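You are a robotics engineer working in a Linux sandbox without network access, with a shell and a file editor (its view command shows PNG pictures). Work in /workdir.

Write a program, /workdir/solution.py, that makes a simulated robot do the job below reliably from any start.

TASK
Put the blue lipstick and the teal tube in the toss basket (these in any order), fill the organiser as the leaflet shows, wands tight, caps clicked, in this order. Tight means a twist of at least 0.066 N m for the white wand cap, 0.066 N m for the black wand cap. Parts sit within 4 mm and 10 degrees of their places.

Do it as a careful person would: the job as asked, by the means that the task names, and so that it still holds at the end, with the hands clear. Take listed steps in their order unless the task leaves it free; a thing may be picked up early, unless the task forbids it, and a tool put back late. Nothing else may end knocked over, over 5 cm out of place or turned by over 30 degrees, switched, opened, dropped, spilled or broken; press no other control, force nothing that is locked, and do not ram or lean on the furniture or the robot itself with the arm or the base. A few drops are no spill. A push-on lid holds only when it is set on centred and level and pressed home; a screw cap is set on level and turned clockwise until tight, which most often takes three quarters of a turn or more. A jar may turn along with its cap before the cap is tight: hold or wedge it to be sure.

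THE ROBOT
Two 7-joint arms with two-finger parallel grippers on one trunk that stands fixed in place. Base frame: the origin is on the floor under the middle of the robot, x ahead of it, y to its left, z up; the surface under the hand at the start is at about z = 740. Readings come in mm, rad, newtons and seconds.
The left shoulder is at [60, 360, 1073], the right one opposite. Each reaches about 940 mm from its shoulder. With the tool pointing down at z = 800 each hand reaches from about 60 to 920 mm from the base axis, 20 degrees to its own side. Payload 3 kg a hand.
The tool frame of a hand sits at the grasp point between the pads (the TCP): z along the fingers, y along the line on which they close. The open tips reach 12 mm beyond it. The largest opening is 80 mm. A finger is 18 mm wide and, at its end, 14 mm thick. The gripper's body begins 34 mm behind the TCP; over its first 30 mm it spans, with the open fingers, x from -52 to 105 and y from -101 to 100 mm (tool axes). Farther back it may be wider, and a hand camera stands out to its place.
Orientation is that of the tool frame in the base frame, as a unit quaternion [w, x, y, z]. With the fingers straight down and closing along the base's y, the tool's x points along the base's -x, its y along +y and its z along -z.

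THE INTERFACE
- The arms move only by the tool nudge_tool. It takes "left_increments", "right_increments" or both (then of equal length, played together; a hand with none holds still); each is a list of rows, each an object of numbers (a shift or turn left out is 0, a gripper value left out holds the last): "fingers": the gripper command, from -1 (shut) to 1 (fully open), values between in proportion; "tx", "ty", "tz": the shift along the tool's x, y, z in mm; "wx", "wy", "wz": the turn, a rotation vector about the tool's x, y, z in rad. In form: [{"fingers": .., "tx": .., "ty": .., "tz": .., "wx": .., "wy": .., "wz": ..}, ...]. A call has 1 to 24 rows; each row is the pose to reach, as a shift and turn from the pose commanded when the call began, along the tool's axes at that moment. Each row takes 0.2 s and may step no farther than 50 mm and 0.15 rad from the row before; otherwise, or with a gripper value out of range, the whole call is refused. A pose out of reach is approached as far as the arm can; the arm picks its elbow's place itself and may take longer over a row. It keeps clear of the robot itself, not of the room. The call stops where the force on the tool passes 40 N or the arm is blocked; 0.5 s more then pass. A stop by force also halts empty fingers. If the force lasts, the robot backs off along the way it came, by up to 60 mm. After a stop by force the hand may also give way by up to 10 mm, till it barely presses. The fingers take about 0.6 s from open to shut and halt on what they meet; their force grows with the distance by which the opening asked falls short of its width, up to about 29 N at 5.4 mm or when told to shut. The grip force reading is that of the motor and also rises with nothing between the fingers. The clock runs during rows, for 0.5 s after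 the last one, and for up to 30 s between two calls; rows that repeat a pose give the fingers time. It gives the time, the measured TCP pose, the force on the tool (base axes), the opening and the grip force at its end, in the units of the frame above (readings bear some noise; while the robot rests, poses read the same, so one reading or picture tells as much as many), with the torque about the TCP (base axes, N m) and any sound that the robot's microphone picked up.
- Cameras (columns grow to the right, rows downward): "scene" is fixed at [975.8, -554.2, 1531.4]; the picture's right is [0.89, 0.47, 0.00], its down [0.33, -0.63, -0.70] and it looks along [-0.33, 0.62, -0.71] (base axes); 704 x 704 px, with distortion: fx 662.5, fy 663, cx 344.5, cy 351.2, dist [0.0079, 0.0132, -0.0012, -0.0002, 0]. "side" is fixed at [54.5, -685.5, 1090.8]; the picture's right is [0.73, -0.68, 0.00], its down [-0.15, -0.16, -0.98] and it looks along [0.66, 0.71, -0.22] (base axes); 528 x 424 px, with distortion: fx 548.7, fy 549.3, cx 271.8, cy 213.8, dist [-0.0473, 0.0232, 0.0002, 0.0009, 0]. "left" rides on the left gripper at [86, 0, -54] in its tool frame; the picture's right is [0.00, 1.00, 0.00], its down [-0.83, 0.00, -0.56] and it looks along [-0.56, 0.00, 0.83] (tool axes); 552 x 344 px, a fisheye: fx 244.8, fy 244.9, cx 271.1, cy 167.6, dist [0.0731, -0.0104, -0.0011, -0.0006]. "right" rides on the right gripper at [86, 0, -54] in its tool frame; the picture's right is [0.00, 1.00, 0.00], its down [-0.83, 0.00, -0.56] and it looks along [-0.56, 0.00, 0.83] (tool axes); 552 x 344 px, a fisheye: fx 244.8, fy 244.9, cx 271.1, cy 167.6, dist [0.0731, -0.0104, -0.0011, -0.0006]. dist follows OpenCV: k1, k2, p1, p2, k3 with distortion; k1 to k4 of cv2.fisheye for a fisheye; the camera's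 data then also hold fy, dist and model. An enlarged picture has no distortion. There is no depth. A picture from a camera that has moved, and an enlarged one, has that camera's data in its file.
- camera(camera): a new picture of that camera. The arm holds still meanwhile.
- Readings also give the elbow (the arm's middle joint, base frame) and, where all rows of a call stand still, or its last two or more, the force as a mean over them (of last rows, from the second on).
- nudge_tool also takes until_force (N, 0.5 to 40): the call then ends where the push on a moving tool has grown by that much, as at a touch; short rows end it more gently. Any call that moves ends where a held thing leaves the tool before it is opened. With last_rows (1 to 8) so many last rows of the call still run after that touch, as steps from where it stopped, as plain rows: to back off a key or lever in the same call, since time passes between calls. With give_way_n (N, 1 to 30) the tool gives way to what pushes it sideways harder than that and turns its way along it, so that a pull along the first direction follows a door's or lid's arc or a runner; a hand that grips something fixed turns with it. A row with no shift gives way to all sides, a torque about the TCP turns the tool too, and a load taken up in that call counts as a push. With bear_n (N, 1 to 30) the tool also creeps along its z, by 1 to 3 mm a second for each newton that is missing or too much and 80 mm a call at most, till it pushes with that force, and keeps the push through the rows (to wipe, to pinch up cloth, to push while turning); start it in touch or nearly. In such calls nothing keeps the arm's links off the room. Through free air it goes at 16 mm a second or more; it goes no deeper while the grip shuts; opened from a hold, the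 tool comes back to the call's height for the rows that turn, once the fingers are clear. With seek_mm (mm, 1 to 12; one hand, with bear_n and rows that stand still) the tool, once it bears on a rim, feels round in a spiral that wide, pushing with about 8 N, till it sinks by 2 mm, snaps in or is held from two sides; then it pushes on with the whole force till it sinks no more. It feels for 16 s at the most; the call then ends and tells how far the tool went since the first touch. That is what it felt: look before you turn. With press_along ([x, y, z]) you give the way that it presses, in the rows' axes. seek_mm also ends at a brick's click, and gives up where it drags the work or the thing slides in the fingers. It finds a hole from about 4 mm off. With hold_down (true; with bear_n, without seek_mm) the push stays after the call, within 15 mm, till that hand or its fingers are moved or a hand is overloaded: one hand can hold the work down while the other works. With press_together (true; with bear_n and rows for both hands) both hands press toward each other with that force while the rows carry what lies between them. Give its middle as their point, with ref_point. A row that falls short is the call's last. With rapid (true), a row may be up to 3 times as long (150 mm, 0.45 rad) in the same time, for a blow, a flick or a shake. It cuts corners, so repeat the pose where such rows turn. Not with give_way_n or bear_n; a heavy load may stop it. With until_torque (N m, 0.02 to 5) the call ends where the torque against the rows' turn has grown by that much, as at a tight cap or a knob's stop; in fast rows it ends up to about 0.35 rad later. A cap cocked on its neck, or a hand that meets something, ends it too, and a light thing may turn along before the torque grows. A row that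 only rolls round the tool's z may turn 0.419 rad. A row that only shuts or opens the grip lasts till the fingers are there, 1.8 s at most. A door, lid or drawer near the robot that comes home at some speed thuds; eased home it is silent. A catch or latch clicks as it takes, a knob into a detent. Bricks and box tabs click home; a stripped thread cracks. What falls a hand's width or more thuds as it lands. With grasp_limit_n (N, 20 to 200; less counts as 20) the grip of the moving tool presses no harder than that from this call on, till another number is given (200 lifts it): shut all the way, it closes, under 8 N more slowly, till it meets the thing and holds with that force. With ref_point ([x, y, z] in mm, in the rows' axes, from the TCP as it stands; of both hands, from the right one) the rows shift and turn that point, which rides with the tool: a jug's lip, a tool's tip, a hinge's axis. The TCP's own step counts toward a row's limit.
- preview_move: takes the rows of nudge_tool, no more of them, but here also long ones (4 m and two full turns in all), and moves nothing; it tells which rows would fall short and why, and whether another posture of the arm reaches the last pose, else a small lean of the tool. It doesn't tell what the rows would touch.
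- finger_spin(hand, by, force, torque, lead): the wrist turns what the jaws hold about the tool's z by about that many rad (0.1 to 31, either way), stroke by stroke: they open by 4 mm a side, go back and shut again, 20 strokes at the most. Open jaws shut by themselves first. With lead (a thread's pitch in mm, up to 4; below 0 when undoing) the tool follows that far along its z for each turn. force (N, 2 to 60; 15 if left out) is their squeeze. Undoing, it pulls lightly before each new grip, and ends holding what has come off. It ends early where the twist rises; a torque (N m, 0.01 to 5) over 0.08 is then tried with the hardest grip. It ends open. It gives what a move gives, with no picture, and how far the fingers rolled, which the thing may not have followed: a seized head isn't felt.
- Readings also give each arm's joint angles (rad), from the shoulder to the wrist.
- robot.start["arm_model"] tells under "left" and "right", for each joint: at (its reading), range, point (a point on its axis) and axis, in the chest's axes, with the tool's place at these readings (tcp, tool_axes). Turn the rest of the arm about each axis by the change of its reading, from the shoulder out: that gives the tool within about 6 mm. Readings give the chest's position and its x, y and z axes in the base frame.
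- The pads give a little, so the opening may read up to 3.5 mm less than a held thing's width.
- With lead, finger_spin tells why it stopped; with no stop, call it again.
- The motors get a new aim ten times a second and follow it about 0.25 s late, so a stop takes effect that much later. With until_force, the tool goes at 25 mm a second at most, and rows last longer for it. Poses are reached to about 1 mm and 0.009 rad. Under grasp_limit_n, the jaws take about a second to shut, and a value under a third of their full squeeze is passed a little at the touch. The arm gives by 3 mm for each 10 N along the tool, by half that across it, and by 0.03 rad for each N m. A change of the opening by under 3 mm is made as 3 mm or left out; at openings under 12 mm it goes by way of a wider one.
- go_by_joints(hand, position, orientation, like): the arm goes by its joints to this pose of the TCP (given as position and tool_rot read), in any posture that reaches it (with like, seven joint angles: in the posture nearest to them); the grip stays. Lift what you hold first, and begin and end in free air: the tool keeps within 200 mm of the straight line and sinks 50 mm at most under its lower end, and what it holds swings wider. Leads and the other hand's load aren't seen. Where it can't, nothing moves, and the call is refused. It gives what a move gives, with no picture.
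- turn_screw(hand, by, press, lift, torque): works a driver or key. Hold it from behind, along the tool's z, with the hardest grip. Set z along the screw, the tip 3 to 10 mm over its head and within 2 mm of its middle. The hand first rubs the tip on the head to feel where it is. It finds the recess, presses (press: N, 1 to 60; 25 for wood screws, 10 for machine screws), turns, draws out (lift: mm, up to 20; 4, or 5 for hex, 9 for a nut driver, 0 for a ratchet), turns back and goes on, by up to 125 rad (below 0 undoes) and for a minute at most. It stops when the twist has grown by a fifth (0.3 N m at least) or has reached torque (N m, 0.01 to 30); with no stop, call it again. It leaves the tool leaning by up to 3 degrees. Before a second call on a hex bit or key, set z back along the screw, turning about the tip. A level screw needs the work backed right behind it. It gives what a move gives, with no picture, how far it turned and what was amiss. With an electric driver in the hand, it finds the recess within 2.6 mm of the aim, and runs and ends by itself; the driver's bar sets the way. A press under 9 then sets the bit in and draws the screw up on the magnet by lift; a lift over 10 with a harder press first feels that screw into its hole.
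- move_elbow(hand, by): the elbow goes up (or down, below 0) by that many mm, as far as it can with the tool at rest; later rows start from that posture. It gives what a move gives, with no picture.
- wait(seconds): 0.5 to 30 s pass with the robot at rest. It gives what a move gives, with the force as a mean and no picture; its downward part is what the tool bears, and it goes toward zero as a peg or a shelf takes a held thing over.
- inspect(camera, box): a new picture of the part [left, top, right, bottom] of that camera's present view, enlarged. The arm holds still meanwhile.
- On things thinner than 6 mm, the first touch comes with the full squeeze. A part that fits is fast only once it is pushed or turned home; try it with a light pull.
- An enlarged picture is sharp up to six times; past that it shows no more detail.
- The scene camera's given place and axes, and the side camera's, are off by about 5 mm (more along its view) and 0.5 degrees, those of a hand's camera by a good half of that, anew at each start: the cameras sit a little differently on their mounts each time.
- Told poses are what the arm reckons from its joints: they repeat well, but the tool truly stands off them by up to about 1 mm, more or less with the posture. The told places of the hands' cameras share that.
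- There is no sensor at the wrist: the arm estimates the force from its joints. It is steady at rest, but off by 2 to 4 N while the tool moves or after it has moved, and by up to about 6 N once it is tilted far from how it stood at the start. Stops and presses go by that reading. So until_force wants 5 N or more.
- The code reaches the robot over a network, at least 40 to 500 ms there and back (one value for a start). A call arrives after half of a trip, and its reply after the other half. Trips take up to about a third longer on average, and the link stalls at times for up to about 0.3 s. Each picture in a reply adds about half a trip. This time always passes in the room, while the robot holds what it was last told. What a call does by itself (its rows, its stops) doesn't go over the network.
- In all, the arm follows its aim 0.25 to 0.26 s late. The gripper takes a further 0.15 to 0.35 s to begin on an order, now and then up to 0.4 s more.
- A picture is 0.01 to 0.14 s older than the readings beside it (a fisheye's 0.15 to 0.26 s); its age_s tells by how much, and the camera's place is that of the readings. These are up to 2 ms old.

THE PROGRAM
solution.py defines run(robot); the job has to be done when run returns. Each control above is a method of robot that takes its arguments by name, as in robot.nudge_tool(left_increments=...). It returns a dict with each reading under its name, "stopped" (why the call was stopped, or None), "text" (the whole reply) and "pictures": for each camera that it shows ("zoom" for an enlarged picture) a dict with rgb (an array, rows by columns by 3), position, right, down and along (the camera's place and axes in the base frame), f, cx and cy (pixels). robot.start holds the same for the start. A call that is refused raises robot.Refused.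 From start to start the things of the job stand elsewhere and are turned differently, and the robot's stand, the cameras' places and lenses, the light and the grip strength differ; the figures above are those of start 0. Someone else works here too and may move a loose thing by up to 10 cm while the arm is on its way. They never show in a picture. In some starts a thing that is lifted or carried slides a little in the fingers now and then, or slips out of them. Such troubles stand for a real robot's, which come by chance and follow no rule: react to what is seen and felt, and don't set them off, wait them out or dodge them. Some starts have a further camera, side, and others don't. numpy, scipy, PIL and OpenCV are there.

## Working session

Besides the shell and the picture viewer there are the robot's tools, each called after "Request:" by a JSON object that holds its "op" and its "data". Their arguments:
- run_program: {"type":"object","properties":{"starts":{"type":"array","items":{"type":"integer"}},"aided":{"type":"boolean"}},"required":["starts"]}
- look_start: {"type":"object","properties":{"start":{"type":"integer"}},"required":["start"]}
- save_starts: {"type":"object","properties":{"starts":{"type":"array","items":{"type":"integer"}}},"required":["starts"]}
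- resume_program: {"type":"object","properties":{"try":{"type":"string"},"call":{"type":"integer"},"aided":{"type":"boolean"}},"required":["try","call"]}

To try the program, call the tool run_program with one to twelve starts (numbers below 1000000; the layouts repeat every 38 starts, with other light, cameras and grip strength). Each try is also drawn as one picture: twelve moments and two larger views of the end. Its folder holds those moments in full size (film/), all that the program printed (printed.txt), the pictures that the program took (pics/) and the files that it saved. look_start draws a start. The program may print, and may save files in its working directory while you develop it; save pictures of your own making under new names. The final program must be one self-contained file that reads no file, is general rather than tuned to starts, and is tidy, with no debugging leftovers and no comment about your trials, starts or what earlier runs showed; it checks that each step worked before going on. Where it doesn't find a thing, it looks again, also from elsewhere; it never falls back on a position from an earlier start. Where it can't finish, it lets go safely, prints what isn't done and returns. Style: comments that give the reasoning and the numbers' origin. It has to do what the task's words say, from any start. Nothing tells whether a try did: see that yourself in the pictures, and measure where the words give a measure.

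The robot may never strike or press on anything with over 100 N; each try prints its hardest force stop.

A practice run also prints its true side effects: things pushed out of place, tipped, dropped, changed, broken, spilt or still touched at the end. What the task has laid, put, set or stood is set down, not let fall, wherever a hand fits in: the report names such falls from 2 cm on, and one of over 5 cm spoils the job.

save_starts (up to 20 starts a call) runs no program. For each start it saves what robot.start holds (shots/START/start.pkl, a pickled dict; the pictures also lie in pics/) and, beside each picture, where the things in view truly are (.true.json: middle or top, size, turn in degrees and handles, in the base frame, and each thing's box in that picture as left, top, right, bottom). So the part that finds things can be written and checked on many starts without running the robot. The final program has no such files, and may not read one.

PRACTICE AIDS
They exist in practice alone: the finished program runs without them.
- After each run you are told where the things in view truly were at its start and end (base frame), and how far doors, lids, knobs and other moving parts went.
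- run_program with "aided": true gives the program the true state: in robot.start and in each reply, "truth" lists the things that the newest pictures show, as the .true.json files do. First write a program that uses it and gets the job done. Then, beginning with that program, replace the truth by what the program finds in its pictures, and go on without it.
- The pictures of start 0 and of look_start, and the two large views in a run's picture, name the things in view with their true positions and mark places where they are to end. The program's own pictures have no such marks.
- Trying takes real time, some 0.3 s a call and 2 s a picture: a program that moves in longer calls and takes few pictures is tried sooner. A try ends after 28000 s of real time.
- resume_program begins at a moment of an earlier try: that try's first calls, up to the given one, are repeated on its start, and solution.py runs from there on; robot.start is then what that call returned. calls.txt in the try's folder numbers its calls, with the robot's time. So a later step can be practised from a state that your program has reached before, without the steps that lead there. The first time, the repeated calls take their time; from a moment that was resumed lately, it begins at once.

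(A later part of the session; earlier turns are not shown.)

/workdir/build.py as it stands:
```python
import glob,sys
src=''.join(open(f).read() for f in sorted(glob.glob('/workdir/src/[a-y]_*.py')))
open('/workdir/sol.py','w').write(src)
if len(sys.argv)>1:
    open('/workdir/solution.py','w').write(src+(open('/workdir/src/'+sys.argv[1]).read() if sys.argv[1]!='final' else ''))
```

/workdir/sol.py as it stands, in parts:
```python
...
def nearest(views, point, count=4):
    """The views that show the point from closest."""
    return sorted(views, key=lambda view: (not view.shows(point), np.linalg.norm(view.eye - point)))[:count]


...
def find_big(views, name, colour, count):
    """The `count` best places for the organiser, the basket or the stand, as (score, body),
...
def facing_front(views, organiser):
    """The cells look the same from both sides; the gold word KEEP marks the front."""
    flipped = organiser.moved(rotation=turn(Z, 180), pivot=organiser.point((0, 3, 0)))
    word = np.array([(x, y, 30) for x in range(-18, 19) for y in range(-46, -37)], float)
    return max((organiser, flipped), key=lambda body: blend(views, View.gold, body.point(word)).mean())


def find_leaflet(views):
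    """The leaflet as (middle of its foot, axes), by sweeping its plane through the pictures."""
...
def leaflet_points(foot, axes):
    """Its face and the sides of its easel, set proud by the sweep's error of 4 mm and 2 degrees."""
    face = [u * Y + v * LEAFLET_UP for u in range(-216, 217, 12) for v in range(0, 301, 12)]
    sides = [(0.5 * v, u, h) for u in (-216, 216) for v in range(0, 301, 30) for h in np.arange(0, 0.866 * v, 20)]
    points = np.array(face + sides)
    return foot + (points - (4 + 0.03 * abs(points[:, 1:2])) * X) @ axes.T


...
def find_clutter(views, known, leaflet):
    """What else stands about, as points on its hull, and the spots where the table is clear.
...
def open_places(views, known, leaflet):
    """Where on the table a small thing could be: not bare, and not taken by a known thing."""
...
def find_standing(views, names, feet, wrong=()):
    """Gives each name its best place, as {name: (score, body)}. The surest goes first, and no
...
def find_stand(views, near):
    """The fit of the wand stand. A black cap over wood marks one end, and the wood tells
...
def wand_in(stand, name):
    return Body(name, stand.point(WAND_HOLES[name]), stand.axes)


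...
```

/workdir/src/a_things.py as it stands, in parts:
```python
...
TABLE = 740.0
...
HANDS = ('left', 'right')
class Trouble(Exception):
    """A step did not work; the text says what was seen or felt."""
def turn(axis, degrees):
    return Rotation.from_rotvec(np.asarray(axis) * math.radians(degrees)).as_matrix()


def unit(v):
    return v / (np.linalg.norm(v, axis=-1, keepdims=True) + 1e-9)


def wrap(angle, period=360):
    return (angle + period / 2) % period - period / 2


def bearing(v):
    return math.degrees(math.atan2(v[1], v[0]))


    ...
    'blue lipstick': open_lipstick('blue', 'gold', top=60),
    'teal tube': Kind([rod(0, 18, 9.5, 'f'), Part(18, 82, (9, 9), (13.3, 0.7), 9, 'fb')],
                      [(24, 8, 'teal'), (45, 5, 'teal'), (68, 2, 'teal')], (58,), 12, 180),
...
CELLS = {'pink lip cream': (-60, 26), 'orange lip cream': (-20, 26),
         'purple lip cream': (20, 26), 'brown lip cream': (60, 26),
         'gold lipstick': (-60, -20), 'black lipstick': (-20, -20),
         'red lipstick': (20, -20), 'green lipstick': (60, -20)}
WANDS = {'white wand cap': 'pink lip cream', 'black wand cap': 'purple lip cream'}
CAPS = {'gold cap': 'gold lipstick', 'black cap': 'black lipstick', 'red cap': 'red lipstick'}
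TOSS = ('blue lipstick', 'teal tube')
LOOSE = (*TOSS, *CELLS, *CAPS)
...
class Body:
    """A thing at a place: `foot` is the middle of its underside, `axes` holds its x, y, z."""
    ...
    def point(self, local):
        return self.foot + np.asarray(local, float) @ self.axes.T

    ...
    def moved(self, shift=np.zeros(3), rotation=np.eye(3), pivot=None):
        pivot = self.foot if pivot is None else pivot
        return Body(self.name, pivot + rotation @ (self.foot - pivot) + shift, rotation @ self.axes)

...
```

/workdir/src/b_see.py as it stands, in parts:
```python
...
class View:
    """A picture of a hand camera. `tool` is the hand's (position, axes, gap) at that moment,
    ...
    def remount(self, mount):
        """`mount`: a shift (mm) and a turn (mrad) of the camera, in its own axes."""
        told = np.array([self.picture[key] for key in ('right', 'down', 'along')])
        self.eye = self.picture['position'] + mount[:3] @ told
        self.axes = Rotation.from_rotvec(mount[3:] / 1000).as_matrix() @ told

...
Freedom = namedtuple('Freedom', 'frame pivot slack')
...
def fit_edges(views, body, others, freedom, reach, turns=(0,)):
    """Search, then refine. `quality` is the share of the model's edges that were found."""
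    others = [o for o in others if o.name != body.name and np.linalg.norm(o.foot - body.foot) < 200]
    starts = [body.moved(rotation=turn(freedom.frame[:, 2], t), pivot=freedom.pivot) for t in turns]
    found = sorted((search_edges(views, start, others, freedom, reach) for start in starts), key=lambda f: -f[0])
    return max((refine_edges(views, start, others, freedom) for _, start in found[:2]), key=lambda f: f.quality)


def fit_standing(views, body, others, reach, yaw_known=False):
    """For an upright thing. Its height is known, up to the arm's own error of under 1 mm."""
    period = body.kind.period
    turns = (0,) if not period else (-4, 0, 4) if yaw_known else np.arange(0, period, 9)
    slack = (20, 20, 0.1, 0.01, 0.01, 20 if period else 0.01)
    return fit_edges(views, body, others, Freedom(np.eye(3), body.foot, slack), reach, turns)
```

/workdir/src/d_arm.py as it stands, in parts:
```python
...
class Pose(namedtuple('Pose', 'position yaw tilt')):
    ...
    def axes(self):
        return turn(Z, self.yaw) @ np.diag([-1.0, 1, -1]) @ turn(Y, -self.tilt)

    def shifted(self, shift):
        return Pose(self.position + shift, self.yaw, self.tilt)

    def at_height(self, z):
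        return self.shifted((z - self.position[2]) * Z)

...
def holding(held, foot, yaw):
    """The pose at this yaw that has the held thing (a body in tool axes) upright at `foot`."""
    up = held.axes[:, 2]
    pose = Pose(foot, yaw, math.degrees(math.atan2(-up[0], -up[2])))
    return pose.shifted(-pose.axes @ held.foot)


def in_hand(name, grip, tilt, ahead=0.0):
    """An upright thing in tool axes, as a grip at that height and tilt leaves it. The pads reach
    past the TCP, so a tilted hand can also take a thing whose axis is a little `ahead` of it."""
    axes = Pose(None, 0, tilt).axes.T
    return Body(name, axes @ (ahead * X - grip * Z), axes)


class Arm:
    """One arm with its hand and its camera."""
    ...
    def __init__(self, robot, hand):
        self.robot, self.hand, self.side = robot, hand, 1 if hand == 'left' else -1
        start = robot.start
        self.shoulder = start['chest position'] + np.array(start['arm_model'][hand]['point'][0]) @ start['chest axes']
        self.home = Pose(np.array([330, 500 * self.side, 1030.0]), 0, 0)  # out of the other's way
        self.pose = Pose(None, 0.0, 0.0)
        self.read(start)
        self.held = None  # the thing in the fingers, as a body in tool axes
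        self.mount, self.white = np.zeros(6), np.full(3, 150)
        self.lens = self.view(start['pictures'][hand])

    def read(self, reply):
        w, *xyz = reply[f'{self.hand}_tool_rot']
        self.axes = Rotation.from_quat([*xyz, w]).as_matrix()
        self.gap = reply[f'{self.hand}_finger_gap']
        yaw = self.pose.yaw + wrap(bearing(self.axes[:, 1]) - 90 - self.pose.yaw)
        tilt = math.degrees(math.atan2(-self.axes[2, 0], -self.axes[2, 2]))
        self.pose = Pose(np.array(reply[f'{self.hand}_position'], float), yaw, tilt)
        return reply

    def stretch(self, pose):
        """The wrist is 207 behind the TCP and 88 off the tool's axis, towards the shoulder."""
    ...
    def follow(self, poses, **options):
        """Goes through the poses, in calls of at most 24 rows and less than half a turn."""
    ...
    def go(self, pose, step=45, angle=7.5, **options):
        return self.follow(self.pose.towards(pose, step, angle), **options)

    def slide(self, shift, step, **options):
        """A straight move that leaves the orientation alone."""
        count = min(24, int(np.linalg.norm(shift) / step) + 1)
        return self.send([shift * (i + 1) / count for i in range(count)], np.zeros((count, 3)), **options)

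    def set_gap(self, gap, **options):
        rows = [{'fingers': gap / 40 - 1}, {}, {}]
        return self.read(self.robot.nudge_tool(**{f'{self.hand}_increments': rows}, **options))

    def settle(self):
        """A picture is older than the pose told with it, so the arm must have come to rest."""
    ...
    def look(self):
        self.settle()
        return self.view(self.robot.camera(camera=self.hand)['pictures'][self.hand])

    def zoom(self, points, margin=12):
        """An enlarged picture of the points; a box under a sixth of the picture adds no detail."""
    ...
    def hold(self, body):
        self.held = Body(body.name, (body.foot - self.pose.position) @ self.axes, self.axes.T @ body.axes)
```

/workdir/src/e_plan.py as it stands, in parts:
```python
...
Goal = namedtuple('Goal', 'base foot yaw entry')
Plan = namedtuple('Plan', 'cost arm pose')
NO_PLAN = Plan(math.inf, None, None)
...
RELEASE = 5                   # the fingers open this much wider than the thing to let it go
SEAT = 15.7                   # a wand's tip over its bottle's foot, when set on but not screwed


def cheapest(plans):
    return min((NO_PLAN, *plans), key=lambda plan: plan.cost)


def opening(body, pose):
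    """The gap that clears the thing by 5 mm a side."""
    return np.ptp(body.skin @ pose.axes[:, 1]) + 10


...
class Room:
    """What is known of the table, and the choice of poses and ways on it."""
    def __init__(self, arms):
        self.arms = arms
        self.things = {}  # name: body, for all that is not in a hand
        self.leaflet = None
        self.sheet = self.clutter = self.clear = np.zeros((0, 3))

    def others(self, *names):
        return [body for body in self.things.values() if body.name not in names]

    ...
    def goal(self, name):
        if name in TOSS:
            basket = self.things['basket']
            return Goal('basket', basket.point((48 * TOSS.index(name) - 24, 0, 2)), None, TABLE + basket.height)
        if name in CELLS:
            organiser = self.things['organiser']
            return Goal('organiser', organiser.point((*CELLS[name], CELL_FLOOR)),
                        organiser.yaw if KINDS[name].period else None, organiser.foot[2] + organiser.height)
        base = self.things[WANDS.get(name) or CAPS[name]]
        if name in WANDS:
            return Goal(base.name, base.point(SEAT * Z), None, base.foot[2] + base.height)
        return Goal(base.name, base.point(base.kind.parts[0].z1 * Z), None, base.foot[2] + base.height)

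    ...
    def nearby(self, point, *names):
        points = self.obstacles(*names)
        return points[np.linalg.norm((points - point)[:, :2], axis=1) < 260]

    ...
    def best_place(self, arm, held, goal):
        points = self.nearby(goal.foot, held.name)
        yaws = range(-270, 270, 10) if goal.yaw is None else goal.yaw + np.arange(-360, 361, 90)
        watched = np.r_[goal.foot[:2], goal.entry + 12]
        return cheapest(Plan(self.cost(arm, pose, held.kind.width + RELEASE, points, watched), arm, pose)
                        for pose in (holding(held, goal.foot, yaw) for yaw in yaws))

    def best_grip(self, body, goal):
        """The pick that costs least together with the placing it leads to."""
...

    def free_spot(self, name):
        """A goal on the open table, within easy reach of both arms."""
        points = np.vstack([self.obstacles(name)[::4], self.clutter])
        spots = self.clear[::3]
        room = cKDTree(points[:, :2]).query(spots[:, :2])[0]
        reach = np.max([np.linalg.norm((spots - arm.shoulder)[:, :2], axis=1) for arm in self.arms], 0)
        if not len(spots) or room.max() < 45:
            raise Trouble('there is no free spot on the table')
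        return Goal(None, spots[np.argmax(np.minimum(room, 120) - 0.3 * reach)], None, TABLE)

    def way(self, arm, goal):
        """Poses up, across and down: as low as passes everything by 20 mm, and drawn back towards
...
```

```bash
cd /workdir && python - <<'EOF'
s=open('src/e_plan.py').read()
s=s.replace("""        self.leaflet = None
""","""        self.bases = {}   # name: the name of what it stands in or on
        self.leaflet = None
""")
s=s.replace('''    def others(self, *names):''','''    def update(self, body):
        """Notes a thing's new place; what stands in or on it goes along."""
        old, self.things[body.name] = self.things.get(body.name), body
        for name in [name for name, base in self.bases.items() if base == body.name]:
            self.update(self.things[name].moved(body.foot - old.foot, turn(Z, body.yaw - old.yaw) if
                                                body.name in ('organiser', 'basket', 'stand') else np.eye(3), old.foot))

    def others(self, *names):''')
s=s.replace('''    def free_spot(self, name):''','''    def route(self, name):
        """The next leg for a thing, as (goal, grip). It goes by way of a free spot on the table
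        where one grip doesn't suit both ends, or one arm doesn't reach both."""
        body, goal = self.things[name], self.goal(name)
        direct = self.best_grip(body, goal)
        if direct.cost > 3 and name not in WANDS:
            spot = self.free_spot(name)
            first = self.best_grip(body, spot)
            if first.cost + self.best_grip(Body(name, spot.foot), goal).cost + 1 < direct.cost:
                return spot, first
        if not direct.arm:
            raise Trouble(f'no hand has the room and the reach for the {name}')
        return goal, direct

    def best_stroke(self, cap):
        """Where to begin a clockwise sweep about a wand's axis, and its angle: half a turn if the
        hand is clear and in reach all the way, else a quarter. 20 degrees are kept to turn back."""
        points, best = self.nearby(cap.foot, cap.name, WANDS[cap.name]), (NO_PLAN, 0)
        for sweep, tilt, arm, yaw in itertools.product((180, 90), (0, 10, 20, 30, 40), self.arms,
                                                       cap.yaw + np.arange(-360, 361, 90)):
            held, cost = in_hand(cap.name, SCREW_GRIP, tilt), 0
            for t in range(-20, sweep + 1, 10):
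                if cost < best[0].cost:
                    pose = holding(held, cap.foot, yaw - t)
                    gap = cap.kind.width + RELEASE
                    cost = max(cost, self.cost(arm, pose, gap, points, pose.position + 50 * Z) + 180 / sweep)
            if cost < best[0].cost:
                best = Plan(cost, arm, holding(held, cap.foot, yaw)), sweep
        return best

    def lookout(self, body, arms):
        """A pose, above everything, from which a hand camera sees the thing from close."""
        watched, points = body.point(body.height / 2 * Z), self.nearby(body.foot, body.name)
        poses = [Pose(watched, yaw, tilt) for yaw in range(-180, 181, 30) for tilt in (0, 20, 35)]
        poses = [pose.shifted(pose.axes[:, 2] * (TABLE + 150 - watched[2]) / pose.axes[2, 2]) for pose in poses]
        return cheapest(Plan(self.cost(arm, pose, 40, points, watched) + arms.index(arm), arm, pose)
                        for arm in arms for pose in poses)

    def free_spot(self, name):''')
s=s.replace("SEAT = 15.7                   # a wand's tip over its bottle's foot, when set on but not screwed",
"SEAT = 15.7                   # a wand's tip over its bottle's foot, when set on but not screwed\nSCREW_GRIP = 84               # high on the cap, so that only the fingers' slim ends pass its neighbours")
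open('src/e_plan.py','w').write(s)
s=open('src/b_see.py').read()
s=s.replace("slack = (20, 20, 0.1, 0.01, 0.01, 20 if period else 0.01)","slack = (20, 20, 0.001, 0.001, 0.001, 20 if period else 0.001)")
s=s.replace('"""For an upright thing. Its height is known, up to the arm\'s own error of under 1 mm."""','"""For an upright thing at a known height."""')
open('src/b_see.py','w').write(s)
s=open('src/d_arm.py').read()
s=s.replace("""        self.pose = Pose(np.array(reply[f'{self.hand}_position'], float), yaw, tilt)
""","""        self.pose = Pose(np.array(reply[f'{self.hand}_position'], float), yaw, tilt)
        self.moment = reply[f'{self.hand}_moment'][2]  # about the vertical
        self.clicked |= 'snap' in reply['text']
""")
s=s.replace("""        self.pose = Pose(None, 0.0, 0.0)
""","""        self.pose, self.clicked = Pose(None, 0.0, 0.0), False
""")
open('src/d_arm.py','w').write(s)
EOF
cat > src/f_job.py <<'EOF'


# ----------------------------------------------------------------------------- the job
ORDER = (*TOSS, *list(CELLS)[:4], *WANDS, *list(CELLS)[4:], *CAPS)
# Where the hands look from, as (x, y, yaw) at 260 over the table. Between them they see every
# part of the table from several sides, and past the hand's own fingers.
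SURVEY = {'left': ((470, 130, 0), (700, 130, 0), (750, 330, -90), (750, 330, 90), (700, 440, 0), (470, 440, 0)),
          'right': ((470, -270, 0), (700, -270, 0), (750, -150, -90), (750, -150, 90), (700, -30, 0), (470, -30, 0))}
TOUCH = 6    # N: the lightest touch that stands out of the force reading's noise
HIGH = 125   # a foot this far over the table passes over the filled organiser (111)
PITCH = 2.0  # of the wands' thread
# Where a thing catches on a rim it is tried beside that place: along the camera's sight first,
# since a picture tells that direction least well.
PROBES = ((0, 0), (0.8, 0), (-0.8, 0), (0, 0.8), (0, -0.8), (1.6, 0), (-1.6, 0))


class Job:
    def __init__(self, robot):
        self.arms = [Arm(robot, hand) for hand in HANDS]
        self.room = Room(self.arms)
        self.things = self.room.things
        self.done = []

    # ------------------------------------------------------------------------- moving
    @staticmethod
    def unhindered(reply):
        if reply['stopped']:
            raise Trouble(f"a move was stopped: {reply['stopped']}")

    def park(self, arm):
        if np.linalg.norm(arm.pose.position - arm.home.position) > 20:
            self.unhindered(arm.follow(self.room.way(arm, arm.home)))

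    def travel(self, arm, pose):
        """One arm works at a time, while the other waits at its home."""
        for other in self.arms:
            if other is not arm:
                self.park(other)
        self.unhindered(arm.follow(self.room.way(arm, pose)))

    # ------------------------------------------------------------------------- finding
    def survey(self):
        views = []
        for arm in self.arms:
            arm.set_gap(80)
            taken = []
            for x, y, yaw in SURVEY[arm.hand]:
                self.travel(arm, Pose(np.array([x, y, TABLE + 260]), yaw, 0))
                taken.append(arm.look())
            arm.white = np.median([view.picture['rgb'][60:220:4, 100:450:4] for view in taken], (0, 1, 2))  # mostly table
            views.append([View(view.picture, view.tool, arm.white, arm.mount) for view in taken])
        return views

    def calibrate(self, arm, organiser):
        """Two low pictures at opposite yaws, and two high ones from either side."""
        line = (organiser.foot - arm.shoulder) * (1, 1, 0)
        over = organiser.foot - unit(line) * max(10, np.linalg.norm(line) - 730)
        views = []
        for yaw, aside, height in ((-70, 0, 200), (0, -70, 260), (0, 70, 260), (70, 0, 200)):
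            self.travel(arm, Pose(over + aside * np.cross(Z, unit(line)) + height * Z, bearing(line) + yaw, 0))
            views.append(arm.zoom(organiser.skin, 8))
        arm.mount, organiser = calibrate(views, organiser)
        return facing_front(views, organiser)

    def find_everything(self):
        surveys = self.survey()
        views, room = sum(surveys, []), self.room
        score, organiser = find_big(views, 'organiser', 'marble', 1)[0]
        for arm, taken in reversed(list(zip(self.arms, surveys))):
            organiser = self.calibrate(arm, organiser)
            for view in taken:
                view.remount(arm.mount)
        room.update(organiser)
        baskets = [fit_standing(nearest(views, body.foot), body, [], 9, yaw_known=True)
                   for _, body in find_big(views, 'basket', 'grey', 3)]
        room.update(max(baskets, key=lambda fit: fit.quality).body)
        room.update(find_stand(views, organiser.foot).body)
        for name in WANDS:
            self.things[name], room.bases[name] = wand_in(self.things['stand'], name), 'stand'
        room.leaflet = find_leaflet(views)
        room.sheet = leaflet_points(*room.leaflet)
        self.find_loose(views)

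    def find_loose(self, views):
        room = self.room
        names = [name for name in LOOSE if name not in room.bases]
        for name in names:
            self.things.pop(name, None)
        for name, (score, body) in find_standing(views, names, open_places(views, room.others(), room.leaflet)).items():
            if score > 0.15:
                room.update(fit_standing(nearest(views, body.foot), body, room.others(), 4).body)
        room.clutter, room.clear = find_clutter(views, room.others(), room.leaflet)

    def examine(self, view, name, reach, yaw_known=True):
        """Fits a standing thing in a close picture, and notes its place."""
        fit = fit_standing([view], self.things[name], self.room.others(name), reach, yaw_known)
        if fit.quality < 0.35:
            raise Trouble(f'the {name} is not seen where it was')
        self.room.update(fit.body)
        return fit.body

    def examine_load(self, arm, view):
        """The pads fix a held thing across the jaws, but it can slide and swing between them.
        Unless the picture shows that it has, the place that the grip gave it counts as well."""
        load, others = arm.load(), self.room.others()
        frame, pivot = arm.axes[:, [0, 2, 1]], arm.pose.position
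        still = fit_edges([view], load, others, Freedom(frame, pivot, (0.3, 0.3, 0.3, 0.3, 0.3, 0.5)), 0.5)
        slid = fit_edges([view], load, others, Freedom(frame, pivot, (4, 4, 0.3, 0.3, 0.3, 6)), 8, range(-12, 13, 3))
        fit = slid if slid.quality > still.quality + 0.08 else still
        if fit.quality < 0.25:
            raise Trouble(f'the {load.name} is not seen in the hand')
        arm.hold(fit.body)

    # ------------------------------------------------------------------------- taking
    def grip(self, arm, name, pose, force):
        """Comes straight down on the thing by touch, and shuts the jaws on it."""
        body = self.things[name]
        self.unhindered(arm.go(pose.at_height(arm.pose.position[2] - 2)))
        self.unhindered(arm.go(pose, step=5, until_force=TOUCH + 2))
        arm.set_gap(0, grasp_limit_n=force)
        arm.settle()
        # The pads give a little, and the tube is as wide as it was taken.
        if abs(arm.gap - body.kind.width) > (2.5 if name != 'teal tube' else 16) or arm.gap < 3:
            raise Trouble(f'the jaws shut to {arm.gap:.0f} mm on the {name}')
        off = body.foot - arm.pose.position
        arm.held = in_hand(name, -off[2], arm.pose.tilt, off @ turn(Z, arm.pose.yaw)[:, 0])
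        del self.things[name]
        self.room.bases.pop(name, None)

    def take(self, name):
        """Picks the thing up, and returns the arm and the goal that its grip was chosen for."""
        if name not in self.things:
            raise Trouble(f'the {name} was not found')
        body = self.things[name]
        _, arm, pose = self.room.lookout(body, sorted(self.arms, key=lambda a: np.linalg.norm(a.shoulder - body.foot)))
        if not arm:
            raise Trouble(f'the {name} is out of reach')
        self.travel(arm, pose)
        body = self.examine(arm.zoom(body.skin, 30), name, 8, yaw_known=False)
        goal, (_, arm, pose) = self.room.route(name)
        arm.set_gap(opening(body, pose))
        self.travel(arm, pose.at_height(body.foot[2] + body.height + 25))
        seen = self.examine(arm.zoom(body.skin, 15), name, 4)
        pose = Pose(pose.position + seen.foot - body.foot, pose.yaw + wrap(seen.yaw - body.yaw), pose.tilt)
        self.grip(arm, name, pose, 200 if name in CAPS or name in WANDS else 20)
        self.unhindered(arm.slide((55 if name in WANDS else 20) * Z, 10))  # gently off the table, or out of the stand
        return arm, goal

    # ------------------------------------------------------------------------- putting
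    def aim(self, arm, goal, height, reach):
        """Brings the held thing's foot to that height on its way to the goal, and looks at both."""
        name = arm.held.name
        pose = self.room.best_place(arm, arm.held, goal).pose
        if not pose:
            raise Trouble(f'the {name} is held so that the hand has no room to put it')
        rise = height - goal.foot[2]
        back = pose.axes[:, 2] / pose.axes[2, 2] if rise > 40 and pose.tilt > 0 and height >= TABLE + HIGH else Z
        self.travel(arm, pose.shifted(rise * back))
        framed = [arm.load().skin] + [self.things[goal.base].skin if goal.base else goal.foot[None]]
        view = arm.zoom(np.vstack(framed), 10 + 2 * reach)
        self.examine_load(arm, view)
        if not goal.base:
            return goal
        others, self.things[name] = None, arm.load()  # it hides part of what lies behind it
        try:
            self.examine(view, goal.base, reach)
        finally:
            del self.things[name]
        return self.room.goal(name)

    def lower(self, arm, goal, offset):
        """Steers the held thing's foot down the goal's line, in short steps while it enters, and
        stops at a touch. Returns how far above the goal that was."""
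        target = goal.foot + turn(Z, arm.pose.yaw) @ (*offset, 0)
        for _ in range(30):
            left = target - arm.load().foot
            entering = goal.base not in (None, 'basket') and arm.load().foot[2] > goal.entry - 18
            if arm.slide(np.r_[left[:2], -2.5 if entering else left[2] - 6], 3, until_force=TOUCH)['stopped'] or not entering:
                break
        return arm.load().foot[2] - goal.foot[2]

    def put(self, arm, goal):
        name = arm.held.name
        goal = self.aim(arm, goal, TABLE + HIGH, 8)
        if goal.base not in (None, 'basket'):
            goal = self.aim(arm, goal, goal.entry + 9, 3)
        pose = self.room.best_place(arm, arm.held, goal).pose
        if not pose:
            raise Trouble(f'the hand has no room to put the {name}')
        self.travel(arm, pose.shifted((goal.entry + 9 - goal.foot[2]) * Z))
        for offset in PROBES:
            above = self.lower(arm, goal, offset)
            if above < (6 if name in CAPS else 2.5):  # a cap meets its catch before it is home
                break
            self.unhindered(arm.slide(4 * Z, 4))
        else:
            raise Trouble(f'the {name} stays {above:.0f} mm above its place')
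        if name in CAPS:
            self.click(arm)
        self.release(arm, goal)

    @staticmethod
    def click(arm):
        """The catch takes under 24 N; 40 N would stop the arm."""
        arm.clicked = False
        for force in (22, 30):
            arm.slide(-14 * Z, 1.5, until_force=force)
            if arm.clicked:
                return
        raise Trouble(f'the {arm.held.name} did not click')

    def release(self, arm, goal):
        """Lets go, draws the fingers straight up, and checks in a picture that the thing stands."""
        load, width = arm.load(), arm.gap + 1
        self.things[load.name], arm.held = Body(load.name, (*load.foot[:2], goal.foot[2]), turn(Z, load.yaw)), None
        if goal.base:
            self.room.bases[load.name] = goal.base
        arm.set_gap(width + RELEASE)
        self.unhindered(arm.slide((goal.foot[2] + load.height + 28 - arm.pose.position[2]) * Z, 10))
        self.examine(arm.zoom(load.skin, 15), load.name, 3)

    # ------------------------------------------------------------------------- screwing
    def stroke(self, arm, cap, sweep):
        """Turns the held cap clockwise by up to `sweep`, and tells whether it came tight."""
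        start, rest, signs = arm.pose, arm.moment, 0

        def pose_at(angle):
            return holding(arm.held, cap.foot - (0.7 + PITCH * angle / 360) * Z, start.yaw - angle)

        while signs < 2 and (signs or start.yaw - arm.pose.yaw < sweep - 2):
            angle = start.yaw - arm.pose.yaw
            end = angle + 4 if signs else min(sweep, angle + 18)
            reply = arm.follow([pose_at(a) for a in np.linspace(angle, end, 7)[1:]], until_torque=0.2)
            signs = signs + 1 if reply['stopped'] or arm.moment - rest > 0.25 else 0
        if signs:
            angle = start.yaw - arm.pose.yaw
            self.unhindered(arm.follow([pose_at(a) for a in np.linspace(angle, angle - 18, 7)[1:]]))
        return signs > 0

    def tighten(self, name):
        turned = 0
        while turned < 1100:
            (_, arm, pose), sweep = self.room.best_stroke(self.things[name])
            if not arm:
                raise Trouble(f'no hand has the room to turn the {name}')
            cap = self.things[name]
            arm.set_gap(cap.kind.width + 8)
            self.travel(arm, pose.at_height(cap.foot[2] + cap.height + 25))
            seen = self.examine(arm.zoom(cap.skin, 15), name, 3)
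            self.grip(arm, name, Pose(pose.position + seen.foot - cap.foot, pose.yaw + wrap(seen.yaw - cap.yaw), pose.tilt), 200)
            yaw = arm.pose.yaw
            tight = self.stroke(arm, seen, sweep)
            turned += yaw - arm.pose.yaw
            self.release(arm, Goal(WANDS[name], seen.foot - PITCH * (yaw - arm.pose.yaw) / 360 * Z, None, None))
            if tight:
                return
        raise Trouble(f'the {name} turns without coming tight')

    # ------------------------------------------------------------------------- the whole
    def bring(self, name):
        for _ in range(3):
            if self.room.bases.get(name) == self.room.goal(name).base:
                if name in WANDS:
                    self.tighten(name)
                return
            self.put(*self.take(name))
        raise Trouble(f'the {name} does not get to its place')

    def work(self):
        self.find_everything()
        for name in ORDER:
            self.bring(name)
            self.done.append(name)
        for arm in self.arms:
            self.park(arm)


def run(robot):
    Job(robot).work()
EOF
cat > src/z_dev.py <<'EOF'


# ============================================================ development tail (not in the final program)
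import pickle,time,traceback,os
np.set_printoptions(precision=1,suppress=True,linewidth=200)
def log(*a): print(*a,file=open('log.txt','a'))
TN={'gold cap':'gold lipstick cap','black cap':'black lipstick cap','red cap':'red lipstick cap','gold lipstick':'gold satin lipstick','black lipstick':'black satin lipstick','red lipstick':'red satin lipstick','green lipstick':'green satin lipstick','organiser':'marble organiser','basket':'toss basket'}
class Spy:
    def __init__(s,r): s.r=r; s.start=r.start; s.Refused=r.Refused; s.n=0; s.T={t['name']:t for t in r.start.get('truth',[])}; s.clock=0; s.hook=None
    def __getattr__(s,k):
        def call(**a):
            if s.hook: s.hook()
            r=getattr(s.r,k)(**a); s.n+=1; s.clock=r.get('clock',s.clock)
            ex=[l for l in r['text'].split('\n') if l.startswith(('heard','stopped')) or 'short' in l]
            if k=='nudge_tool':
                h='left' if 'left_increments' in a else 'right'; rows=a[h+'_increments']; o={x:y for x,y in a.items() if 'incr' not in x}
                log('      #%d %s %d rows'%(s.n,h[0],len(rows)),o or '','f=%.2f'%rows[0]['fingers'] if 'fingers' in rows[0] else '',r[h+'_position'],'F',r[h+'_ft_force'],'M',r[h+'_moment'][2],'gap',r[h+'_finger_gap'],[e[:110] for e in ex] or '')
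            elif ex: log('      #%d'%s.n,k,ex)
            for t in r.get('truth',[]):
                o=s.T.get(t['name']); c=lambda t:np.array(t.get('centre') or t['top'])
                if o and (np.linalg.norm(c(o)-c(t))>3 or abs(o.get('tilt',0)-t.get('tilt',0))>3) and not any(a.held and TN.get(a.held.name,a.held.name)==t['name'] for a in s.job.arms):
                    log('   !! #%d moved'%s.n,t['name'],c(o),'->',c(t),'tilt',t.get('tilt'),'yaw',t['yaw'])
                s.T[t['name']]=t
            return r
        return call
    def vs(s,b):
        t=s.T.get(TN.get(b.name,b.name))
        if not t: return ''
        c=np.array(t.get('centre') or t['top']); m=b.point(b.height/2*Z) if 'centre' in t else b.foot
        return 'err %s dyaw %.0f ttilt %s'%(m-c,wrap(b.yaw-t['yaw'],b.kind.period or 1e-9),t.get('tilt'))
_run=run
def run(robot):
    spy=Spy(robot); kept=[]
    def keep(tag,view,bodies,others):
        p=dict(view.picture); p['rgb']=cv2.imencode('.jpg',p['rgb'],[1,97])[1]
        kept.append(dict(tag=tag,n=spy.n,pic=p,tool=view.tool,white=view.white,eye=view.eye,axes=view.axes,bodies=[(b.name,b.foot,b.axes) for b in bodies],others=[(b.name,b.foot,b.axes) for b in others],T=dict(spy.T)))
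    def wrap_(cls,name,before=None,after=None):
        f=getattr(cls,name); static=isinstance(cls.__dict__[name],staticmethod)
        def g(*a,**k):
            if before: before(*a,**k)
            r=f(*a,**k)
            if after: after(r,*a,**k)
            return r
        setattr(cls,name,staticmethod(g) if static else g)
    G=globals(); fe=G['fit_edges']; last=[]
    def fit_edges_(views,body,others,*a,**k):
        f=fe(views,body,others,*a,**k); last.append((body,f)); return f
    G['fit_edges']=fit_edges_
    def tried(name):
        f=getattr(Job,name)
        def g(job,*a,**k):
            last.clear(); view=[x for x in a if isinstance(x,View)][0]
            try: return f(job,*a,**k)
            finally:
                for b,x in last: log('    #%d'%spy.n,name,b.name,'q %.2f'%x.quality,'shift',x.body.foot-b.foot,'lean %.1f'%x.body.lean,spy.vs(x.body))
                if last: keep(name,view,[last[0][0]]+[x.body for b,x in last],job.room.others())
        setattr(Job,name,g)
    tried('examine'); tried('examine_load')
    P=lambda p:'%s %s yaw %.0f tilt %.0f cost %.1f'%(p.arm.hand,p.pose.position,p.pose.yaw,p.pose.tilt,p.cost) if p.arm else 'none'
    wrap_(Job,'__init__',lambda j,r:setattr(spy,'job',j))
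    wrap_(Job,'bring',lambda j,n:log('== #%d t=%.0f'%(spy.n,spy.clock),n))
    wrap_(Room,'route',after=lambda r,*a:log('  route to',r[0].base,P(r[1])))
    wrap_(Room,'best_stroke',after=lambda r,*a:log('  stroke',P(r[0]),r[1]))
    wrap_(Job,'lower',after=lambda r,j,arm,goal,off:log('  lower',off,'above %.1f'%r,'tip off',(arm.load().foot-goal.foot)[:2],'yaw %.0f tilt %.0f'%arm.pose[1:],spy.vs(arm.load())))
    wrap_(Job,'calibrate',after=lambda r,j,arm,o:log('  mount',arm.hand,arm.mount,spy.vs(r)))
    wrap_(Job,'find_loose',after=lambda r,j,v:log('  found',j.room.leaflet[0],'missing',[n for n in LOOSE if n not in j.things],[(n,spy.vs(b)) for n,b in j.things.items() if spy.vs(b) and np.abs(eval(spy.vs(b).split(']')[0][5:].strip().replace('  ',' ').replace('  ',' ').replace('  ',' ').replace(' ',',')+',')).max()>4]))
    wrap_(Trouble,'__init__',lambda t,m:log('  TROUBLE #%d'%spy.n,m)) if '__init__' in Trouble.__dict__ else setattr(Trouble,'__init__',lambda t,m:log('  TROUBLE #%d'%spy.n,m))
    t0=time.time()
    try: _run(spy)
    except Exception as e: log(traceback.format_exc()); print('EXC',repr(e)[:200])
    j=spy.job; print('done %d/15'%len(j.done),'calls',spy.n,'real %.0f cpu %.0f'%(time.time()-t0,time.process_time())); log('END done',len(j.done),spy.n,spy.clock)
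    log('FINAL',[(n,t.get('centre'),t['yaw'],t.get('tilt')) for n,t in spy.T.items()])
    pickle.dump(kept,open('kept.pkl','wb'))
EOF
python build.py z_dev.py && python -c "import solution"
```

```text
(no output)
```

Request:
{"op": "run_program", "data": {"starts": [4], "aided": true}}

```text
start 4: the program ran to its end; ended at 542 s after 335 calls; force stops 0; side effects: kept orange is still touched; picture: runs/016_start4/film.png
truly, at the start (base frame, mm): blue lipstick middle [430.0, 259.0, 770.0], turned 55.0 degrees; toss basket top [549.0, -241.0, 742.0], turned -140.0 degrees; teal tube middle [696.0, 194.0, 781.0], turned -67.0 degrees; marble organiser middle [668.0, 19.0, 755.0], turned -94.0 degrees; gold satin lipstick middle [606.0, 394.0, 774.0], turned 158.0 degrees; black satin lipstick middle [528.0, 71.0, 774.0], turned -22.0 degrees; red satin lipstick middle [736.0, -141.0, 774.0], turned -75.0 degrees; green satin lipstick middle [690.0, 298.0, 778.0], turned -96.0 degrees; pink lip cream middle [560.0, -80.0, 773.0], turned -161.0 degrees; orange lip cream middle [691.0, -148.0, 789.0], turned -123.0 degrees; purple lip cream middle [786.0, -212.0, 773.0], turned 89.0 degrees; brown lip cream middle [715.0, -198.0, 789.0], turned -96.0 degrees; gold lipstick cap middle [808.0, 393.0, 762.0], turned -176.0 degrees; black lipstick cap middle [804.0, 7.0, 762.0], turned 45.0 degrees; red lipstick cap middle [775.0, 295.0, 762.0], turned -77.0 degrees; white wand cap middle [791.0, -87.0, 795.0], turned -82.0 degrees
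truly, at the end (base frame, mm): blue lipstick middle [531.0, -256.0, 772.0], turned 44.0 degrees; toss basket top [549.0, -241.0, 742.0], turned -140.0 degrees; teal tube middle [568.0, -226.0, 783.0], turned -60.0 degrees; marble organiser middle [668.0, 19.0, 755.0], turned -94.0 degrees; gold satin lipstick middle [606.0, 394.0, 774.0], turned 158.0 degrees; black satin lipstick middle [528.0, 71.0, 774.0], turned -22.0 degrees; red satin lipstick middle [736.0, -141.0, 774.0], turned -75.0 degrees; green satin lipstick middle [690.0, 298.0, 778.0], turned -96.0 degrees; pink lip cream middle [698.0, 76.0, 783.0], turned 170.0 degrees; orange lip cream middle [696.0, 37.0, 799.0], turned 176.0 degrees; purple lip cream middle [694.0, -4.0, 783.0], turned 87.0 degrees; brown lip cream middle [690.0, -43.0, 799.0], turned -94.0 degrees; gold lipstick cap middle [808.0, 393.0, 762.0], turned -176.0 degrees; black lipstick cap middle [804.0, 7.0, 762.0], turned 45.0 degrees; red lipstick cap middle [775.0, 295.0, 762.0], turned -77.0 degrees; white wand cap middle [698.0, 76.0, 808.0], turned -169.0 degrees
EXC Trouble("a move was stopped: stopped in row 5 (left hand): the force on the tool changed by as much as was asked; the commanded pose now lies on the row's line, as far along as the tool got")
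done 6/15 calls 335 real 401 cpu 28
```

```bash
cd /workdir && cut -c1-200 runs/016_start4/log.txt | grep -v "^      #" | head -90
```

```text
  mount right [-1.8 -2.   4.1 -1.4 -6.8  1.4] err [-0.8  0.5  0. ] dyaw 0 ttilt 0
  mount left [ 0.4  0.3 -5.3  5.6 -1.8  0.9] err [-0.1 -0.4  0. ] dyaw -0 ttilt 0
  found [862.4  34.  740. ] missing [] []
== #70 t=122 blue lipstick
    #74 examine blue lipstick q 0.89 shift [0.9 0.1 0. ] lean 0.0 err [0.8 0.4 0. ] dyaw 0 ttilt 0
  route to basket right [430.8 259.4 793. ] yaw 100 tilt -0 cost 0.3
    #81 examine blue lipstick q 0.87 shift [-1.3  0.7  0. ] lean 0.0 err [-0.5  1.1  0. ] dyaw -0 ttilt 0
    #89 examine_load blue lipstick q 0.80 shift [-0.7  0.  -0.5] lean 0.4 err [-0.3  1.3 -0.6] dyaw 0 ttilt 0
    #89 examine_load blue lipstick q 0.83 shift [-0.7 -0.6  0.3] lean 0.5 err [-0.5  0.8  0.2] dyaw -0 ttilt 0
    #89 examine basket q 0.65 shift [ 0.6  1.4 -0. ] lean 0.0 err [-0.8  1.5 -2. ] dyaw -0 ttilt None
  lower (0, 0) above -0.0 tip off [-0.  0.] yaw 90 tilt 1 err [-0.9  1.1 -0. ] dyaw -0 ttilt 1
    #96 examine blue lipstick q 0.77 shift [0. 0. 0.] lean 0.0 err [-1.2  1.1 -0. ] dyaw -0 ttilt 0
== #96 t=184 teal tube
    #101 examine teal tube q 0.49 shift [1.2 0.8 0. ] lean 0.0 err [-0.3 -0.5  0. ] dyaw 4 ttilt 0
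  route to basket left [695.7 193.5 798. ] yaw -63 tilt 10 cost 0.6
    #105 examine teal tube q 0.49 shift [0.6 0.1 0. ] lean 0.0 err [ 0.4 -0.4  0. ] dyaw -1 ttilt 0
    #113 examine_load teal tube q 0.55 shift [-0.4 -0.4 -0.4] lean 0.2 err [ 0.1 -0.3 -1.1] dyaw 1 ttilt 2
    #113 examine_load teal tube q 0.67 shift [-1.3  1.1  1.1] lean 2.4 err [ 0.1 -0.1  0.4] dyaw 1 ttilt 2
    #113 examine basket q 0.67 shift [ 0.2 -1.5 -0. ] lean 0.0 err [-0.6  0.  -2. ] dyaw -0 ttilt None
  lower (0, 0) above 1.3 tip off [0.5 0.3] yaw -60 tilt 13 err [-0.4 -0.4  0.3] dyaw 0 ttilt 2
    #119 examine teal tube q 0.58 shift [-6.8 10.2 -0. ] lean 0.0 err [-7.5 10.9 -0. ] dyaw 3 ttilt 0
== #119 t=229 pink lip cream
    #125 examine pink lip cream q 0.75 shift [ 0.6  0.7 -0. ] lean 0.0 err [-1.5  0.9 -0. ] dyaw 3 ttilt 0
  route to organiser left [558.5 -79.1 793. ] yaw -68 tilt -0 cost 0.3
    #130 examine pink lip cream q 0.74 shift [0.7 0.2 0. ] lean 0.0 err [-0.8  1.1 -0. ] dyaw 1 ttilt 0
    #139 examine_load pink lip cream q 0.79 shift [0.5 0.  0.2] lean 0.2 err [ 0.5  0.9 -0.2] dyaw 0 ttilt 0
    #139 examine_load pink lip cream q 0.80 shift [0.8 2.8 0.7] lean 1.7 err [0.7 2.8 0.3] dyaw 0 ttilt 0
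    #139 examine organiser q 0.91 shift [-0.2 -0.1  0. ] lean 0.0 err [-0.3 -0.5  0. ] dyaw -0 ttilt 0
    #143 examine_load pink lip cream q 0.78 shift [ 0.  -0.  -0.3] lean 0.6 err [-0.1  0.6 -0.3] dyaw -0 ttilt 0
    #143 examine_load pink lip cream q 0.81 shift [0.2 1.  1.3] lean 1.2 err [0.  2.6 1.3] dyaw -0 ttilt 0
    #143 examine organiser q 0.79 shift [0.3 0.5 0. ] lean 0.0 err [0. 0. 0.] dyaw -0 ttilt 0
  lower (0, 0) above -0.1 tip off [ 0.1 -0.2] yaw -94 tilt 0 err [ 0.4 -0.3 -0.1] dyaw 0 ttilt 0
    #161 examine pink lip cream q 0.79 shift [-0.1 -0.1  0. ] lean 0.0 err [ 0.3  0.7 -0. ] dyaw 0 ttilt 0
== #161 t=293 orange lip cream
    #166 examine orange lip cream q 0.79 shift [ 0.2 -0.8 -0. ] lean 0.0 err [-1.1  0.6 -0. ] dyaw -2 ttilt 0
  route to organiser right [ 689.9 -147.4  830. ] yaw 145 tilt -0 cost 0.4
    #170 examine orange lip cream q 0.83 shift [ 0.1  0.5 -0. ] lean 0.0 err [-1.   1.1 -0. ] dyaw -0 ttilt 0
    #178 examine_load orange lip cream q 0.78 shift [-1.1 -0.4 -0.5] lean 0.4 err [-0.6  0.2 -0.6] dyaw 0 ttilt 0
    #178 examine_load orange lip cream q 0.87 shift [-1.1 -0.1 -1.4] lean 1.4 err [-0.6  1.6 -1.5] dyaw 0 ttilt 0
    #178 examine organiser q 0.90 shift [-0.5  0.3 -0. ] lean 0.0 err [-0.5  0.3  0. ] dyaw 0 ttilt 0
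    #181 examine_load orange lip cream q 0.81 shift [-0.1 -0.7  0.5] lean 0.7 err [-0.1  1.5 -0.5] dyaw -0 ttilt 2
    #181 examine_load orange lip cream q 0.81 shift [-0.1 -0.7  0.5] lean 0.7 err [-0.1  1.5 -0.5] dyaw -0 ttilt 2
    #181 examine organiser q 0.90 shift [ 0.3 -0.1 -0. ] lean 0.0 err [-0.2  0.2  0. ] dyaw 0 ttilt 0
  lower (0, 0) above -0.8 tip off [0.2 0.1] yaw 86 tilt 1 err [-0.5  1.5 -0.8] dyaw 0 ttilt 2
    #199 examine orange lip cream q 0.82 shift [-0.2  0.3 -0. ] lean 0.0 err [-0.9  0.7 -0. ] dyaw 0 ttilt 0
== #199 t=348 purple lip cream
    #202 examine purple lip cream q 0.69 shift [-0.2  0.3  0. ] lean 0.0 err [-1.3  0.9 -0. ] dyaw -2 ttilt 0
  route to organiser right [ 784.7 -211.1  793. ] yaw 98 tilt 30 cost 2.2
    #206 examine purple lip cream q 0.78 shift [0.6 0.  0. ] lean 0.0 err [-0.7  1.  -0. ] dyaw -1 ttilt 0
    #214 examine_load purple lip cream q 0.78 shift [-0.5 -0.8 -1.1] lean 0.3 err [-1.   0.3 -0.6] dyaw 8 ttilt 0
    #214 examine_load purple lip cream q 0.81 shift [-0.5 -0.7 -0.8] lean 2.0 err [-1.  -1.  -0.3] dyaw 8 ttilt 0
    #214 examine organiser q 0.61 shift [-0.2  0.9 -0. ] lean 0.0 err [-0.5  1.   0. ] dyaw 0 ttilt 0
    #217 examine_load purple lip cream q 0.79 shift [-0.  -0.  -0.1] lean 0.4 err [-1.   0.4 -1.4] dyaw 8 ttilt 0
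    #217 examine_load purple lip cream q 0.82 shift [0.1 2.3 0.2] lean 2.0 err [-1.   1.3 -1.2] dyaw 8 ttilt 0
    #217 examine organiser q 0.58 shift [ 0.3 -0.8 -0. ] lean 0.0 err [-0.2  0.2 -0. ] dyaw 0 ttilt 0
  lower (0, 0) above -0.7 tip off [ 1.  -0.6] yaw 86 tilt 31 err [-0.6  1.9 -0.7] dyaw -1 ttilt 1
    #234 examine purple lip cream q 0.75 shift [-0.1 -1.9 -0. ] lean 0.0 err [-0.7 -1.  -0. ] dyaw 1 ttilt 0
== #234 t=395 brown lip cream
    #237 examine brown lip cream q 0.61 shift [ 0.1  0.2 -0. ] lean 0.0 err [-1.3  0.5 -0. ] dyaw 2 ttilt 0
  route to organiser right [ 713.7 -197.5  830. ] yaw 86 tilt -0 cost 0.3
    #241 examine brown lip cream q 0.76 shift [ 0.5 -0.2  0. ] lean 0.0 err [-0.7  0.3 -0. ] dyaw -0 ttilt 0
    #249 examine_load brown lip cream q 0.71 shift [-0.7 -0.1  0. ] lean 0.5 err [-0.7  0.7  0. ] dyaw 0 ttilt 0
    #249 examine_load brown lip cream q 0.71 shift [-0.7 -0.3 -0. ] lean 0.6 err [-0.7  0.7 -0. ] dyaw 0 ttilt 0
    #249 examine organiser q 0.89 shift [-0.5  0.5  0. ] lean 0.0 err [-0.7  0.7 -0. ] dyaw 0 ttilt 0
    #252 examine_load brown lip cream q 0.65 shift [-0.5 -0.1 -0.1] lean 0.6 err [-1.1 -0.  -0.5] dyaw 0 ttilt 1
    #252 examine_load brown lip cream q 0.65 shift [-0.5 -0.1 -0.2] lean 0.6 err [-1.1  0.1 -0.6] dyaw 0 ttilt 1
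    #252 examine organiser q 0.88 shift [-0.  -0.1  0. ] lean 0.0 err [-0.7  0.6 -0. ] dyaw 0 ttilt 0
  lower (0, 0) above -0.2 tip off [ 0.  -0.2] yaw 86 tilt -0 err [-0.5  0.9 -0.2] dyaw -0 ttilt 0
    #270 examine brown lip cream q 0.78 shift [ 0.6 -0.6 -0. ] lean 0.0 err [-0.3  0.1 -0. ] dyaw -1 ttilt 0
== #270 t=440 white wand cap
    #273 examine white wand cap q 0.73 shift [ 0.6  0.  -0. ] lean 0.0 err [-2.   0.5 -0. ] dyaw 1 ttilt 0
  route to pink lip cream right [789.  -86.5 832. ] yaw 99 tilt -0 cost 1.2
    #277 examine white wand cap q 0.74 shift [ 1.6 -0.2 -0. ] lean 0.0 err [-0.4  0.3 -0. ] dyaw -1 ttilt 0
    #285 examine_load white wand cap q 0.85 shift [-0.7  1.7 -0.3] lean 0.6 err [-0.3  0.9 -0.7] dyaw -1 ttilt 0
    #285 examine_load white wand cap q 0.84 shift [-0.7  1.9 -0.4] lean 0.7 err [-0.3  1.1 -0.8] dyaw -1 ttilt 0
    #285 examine pink lip cream q 0.65 shift [0.2 0.  0. ] lean 0.0 err [-0.5  1.4 -0. ] dyaw 8 ttilt 0
    #289 examine_load white wand cap q 0.83 shift [-0.1  0.2  0.4] lean 0.4 err [-0.3  1.1 -0.7] dyaw -0 ttilt 1
    #289 examine_load white wand cap q 0.83 shift [-0.1 -1.1 -0.2] lean 1.8 err [-0.3  1.4 -1.2] dyaw -0 ttilt 1
    #289 examine pink lip cream q 0.61 shift [-0.1 -0.9 -0. ] lean 0.0 err [-0.5  0.6 -0. ] dyaw 2 ttilt 0
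  lower (0, 0) above -0.7 tip off [0.1 0.1] yaw 100 tilt -1 err [-1.1  0.7 -0. ] dyaw -1 ttilt 1
    #308 examine white wand cap q 0.64 shift [ 1.2 -1.8 -0. ] lean 0.0 err [-0.2 -0.1  0.7] dyaw 0 ttilt 0
  stroke left [698.8  74.9 849.7] yaw -79 tilt -0 cost 3.8 90
    #314 examine white wand cap q 0.76 shift [ 0.3  1.1 -0. ] lean 0.0 err [0.1 1.  0.7] dyaw -0 ttilt 0
    #328 examine white wand cap q 0.80 shift [ 0.2  0.4 -0. ] lean 0.0 err [ 1.2 -0.5  0.2] dyaw -0 ttilt 0
  stroke left [699.2  75.5 849.2] yaw 11 tilt -0 cost 2.6 180
    #333 examine white wand cap q 0.77 shift [-2.   0.1 -0. ] lean 0.0 err [-0.8 -0.3  0.2] dyaw 1 ttilt 0
  TROUBLE #335 a move was stopped: stopped in row 5 (left hand): the force on the tool changed by as much as was asked; the commanded pose now lies on the row's line, as far along as the tool got
Traceback (most recent call last):
  File "solution.py", line 1400, in run
    try: _run(spy)
```

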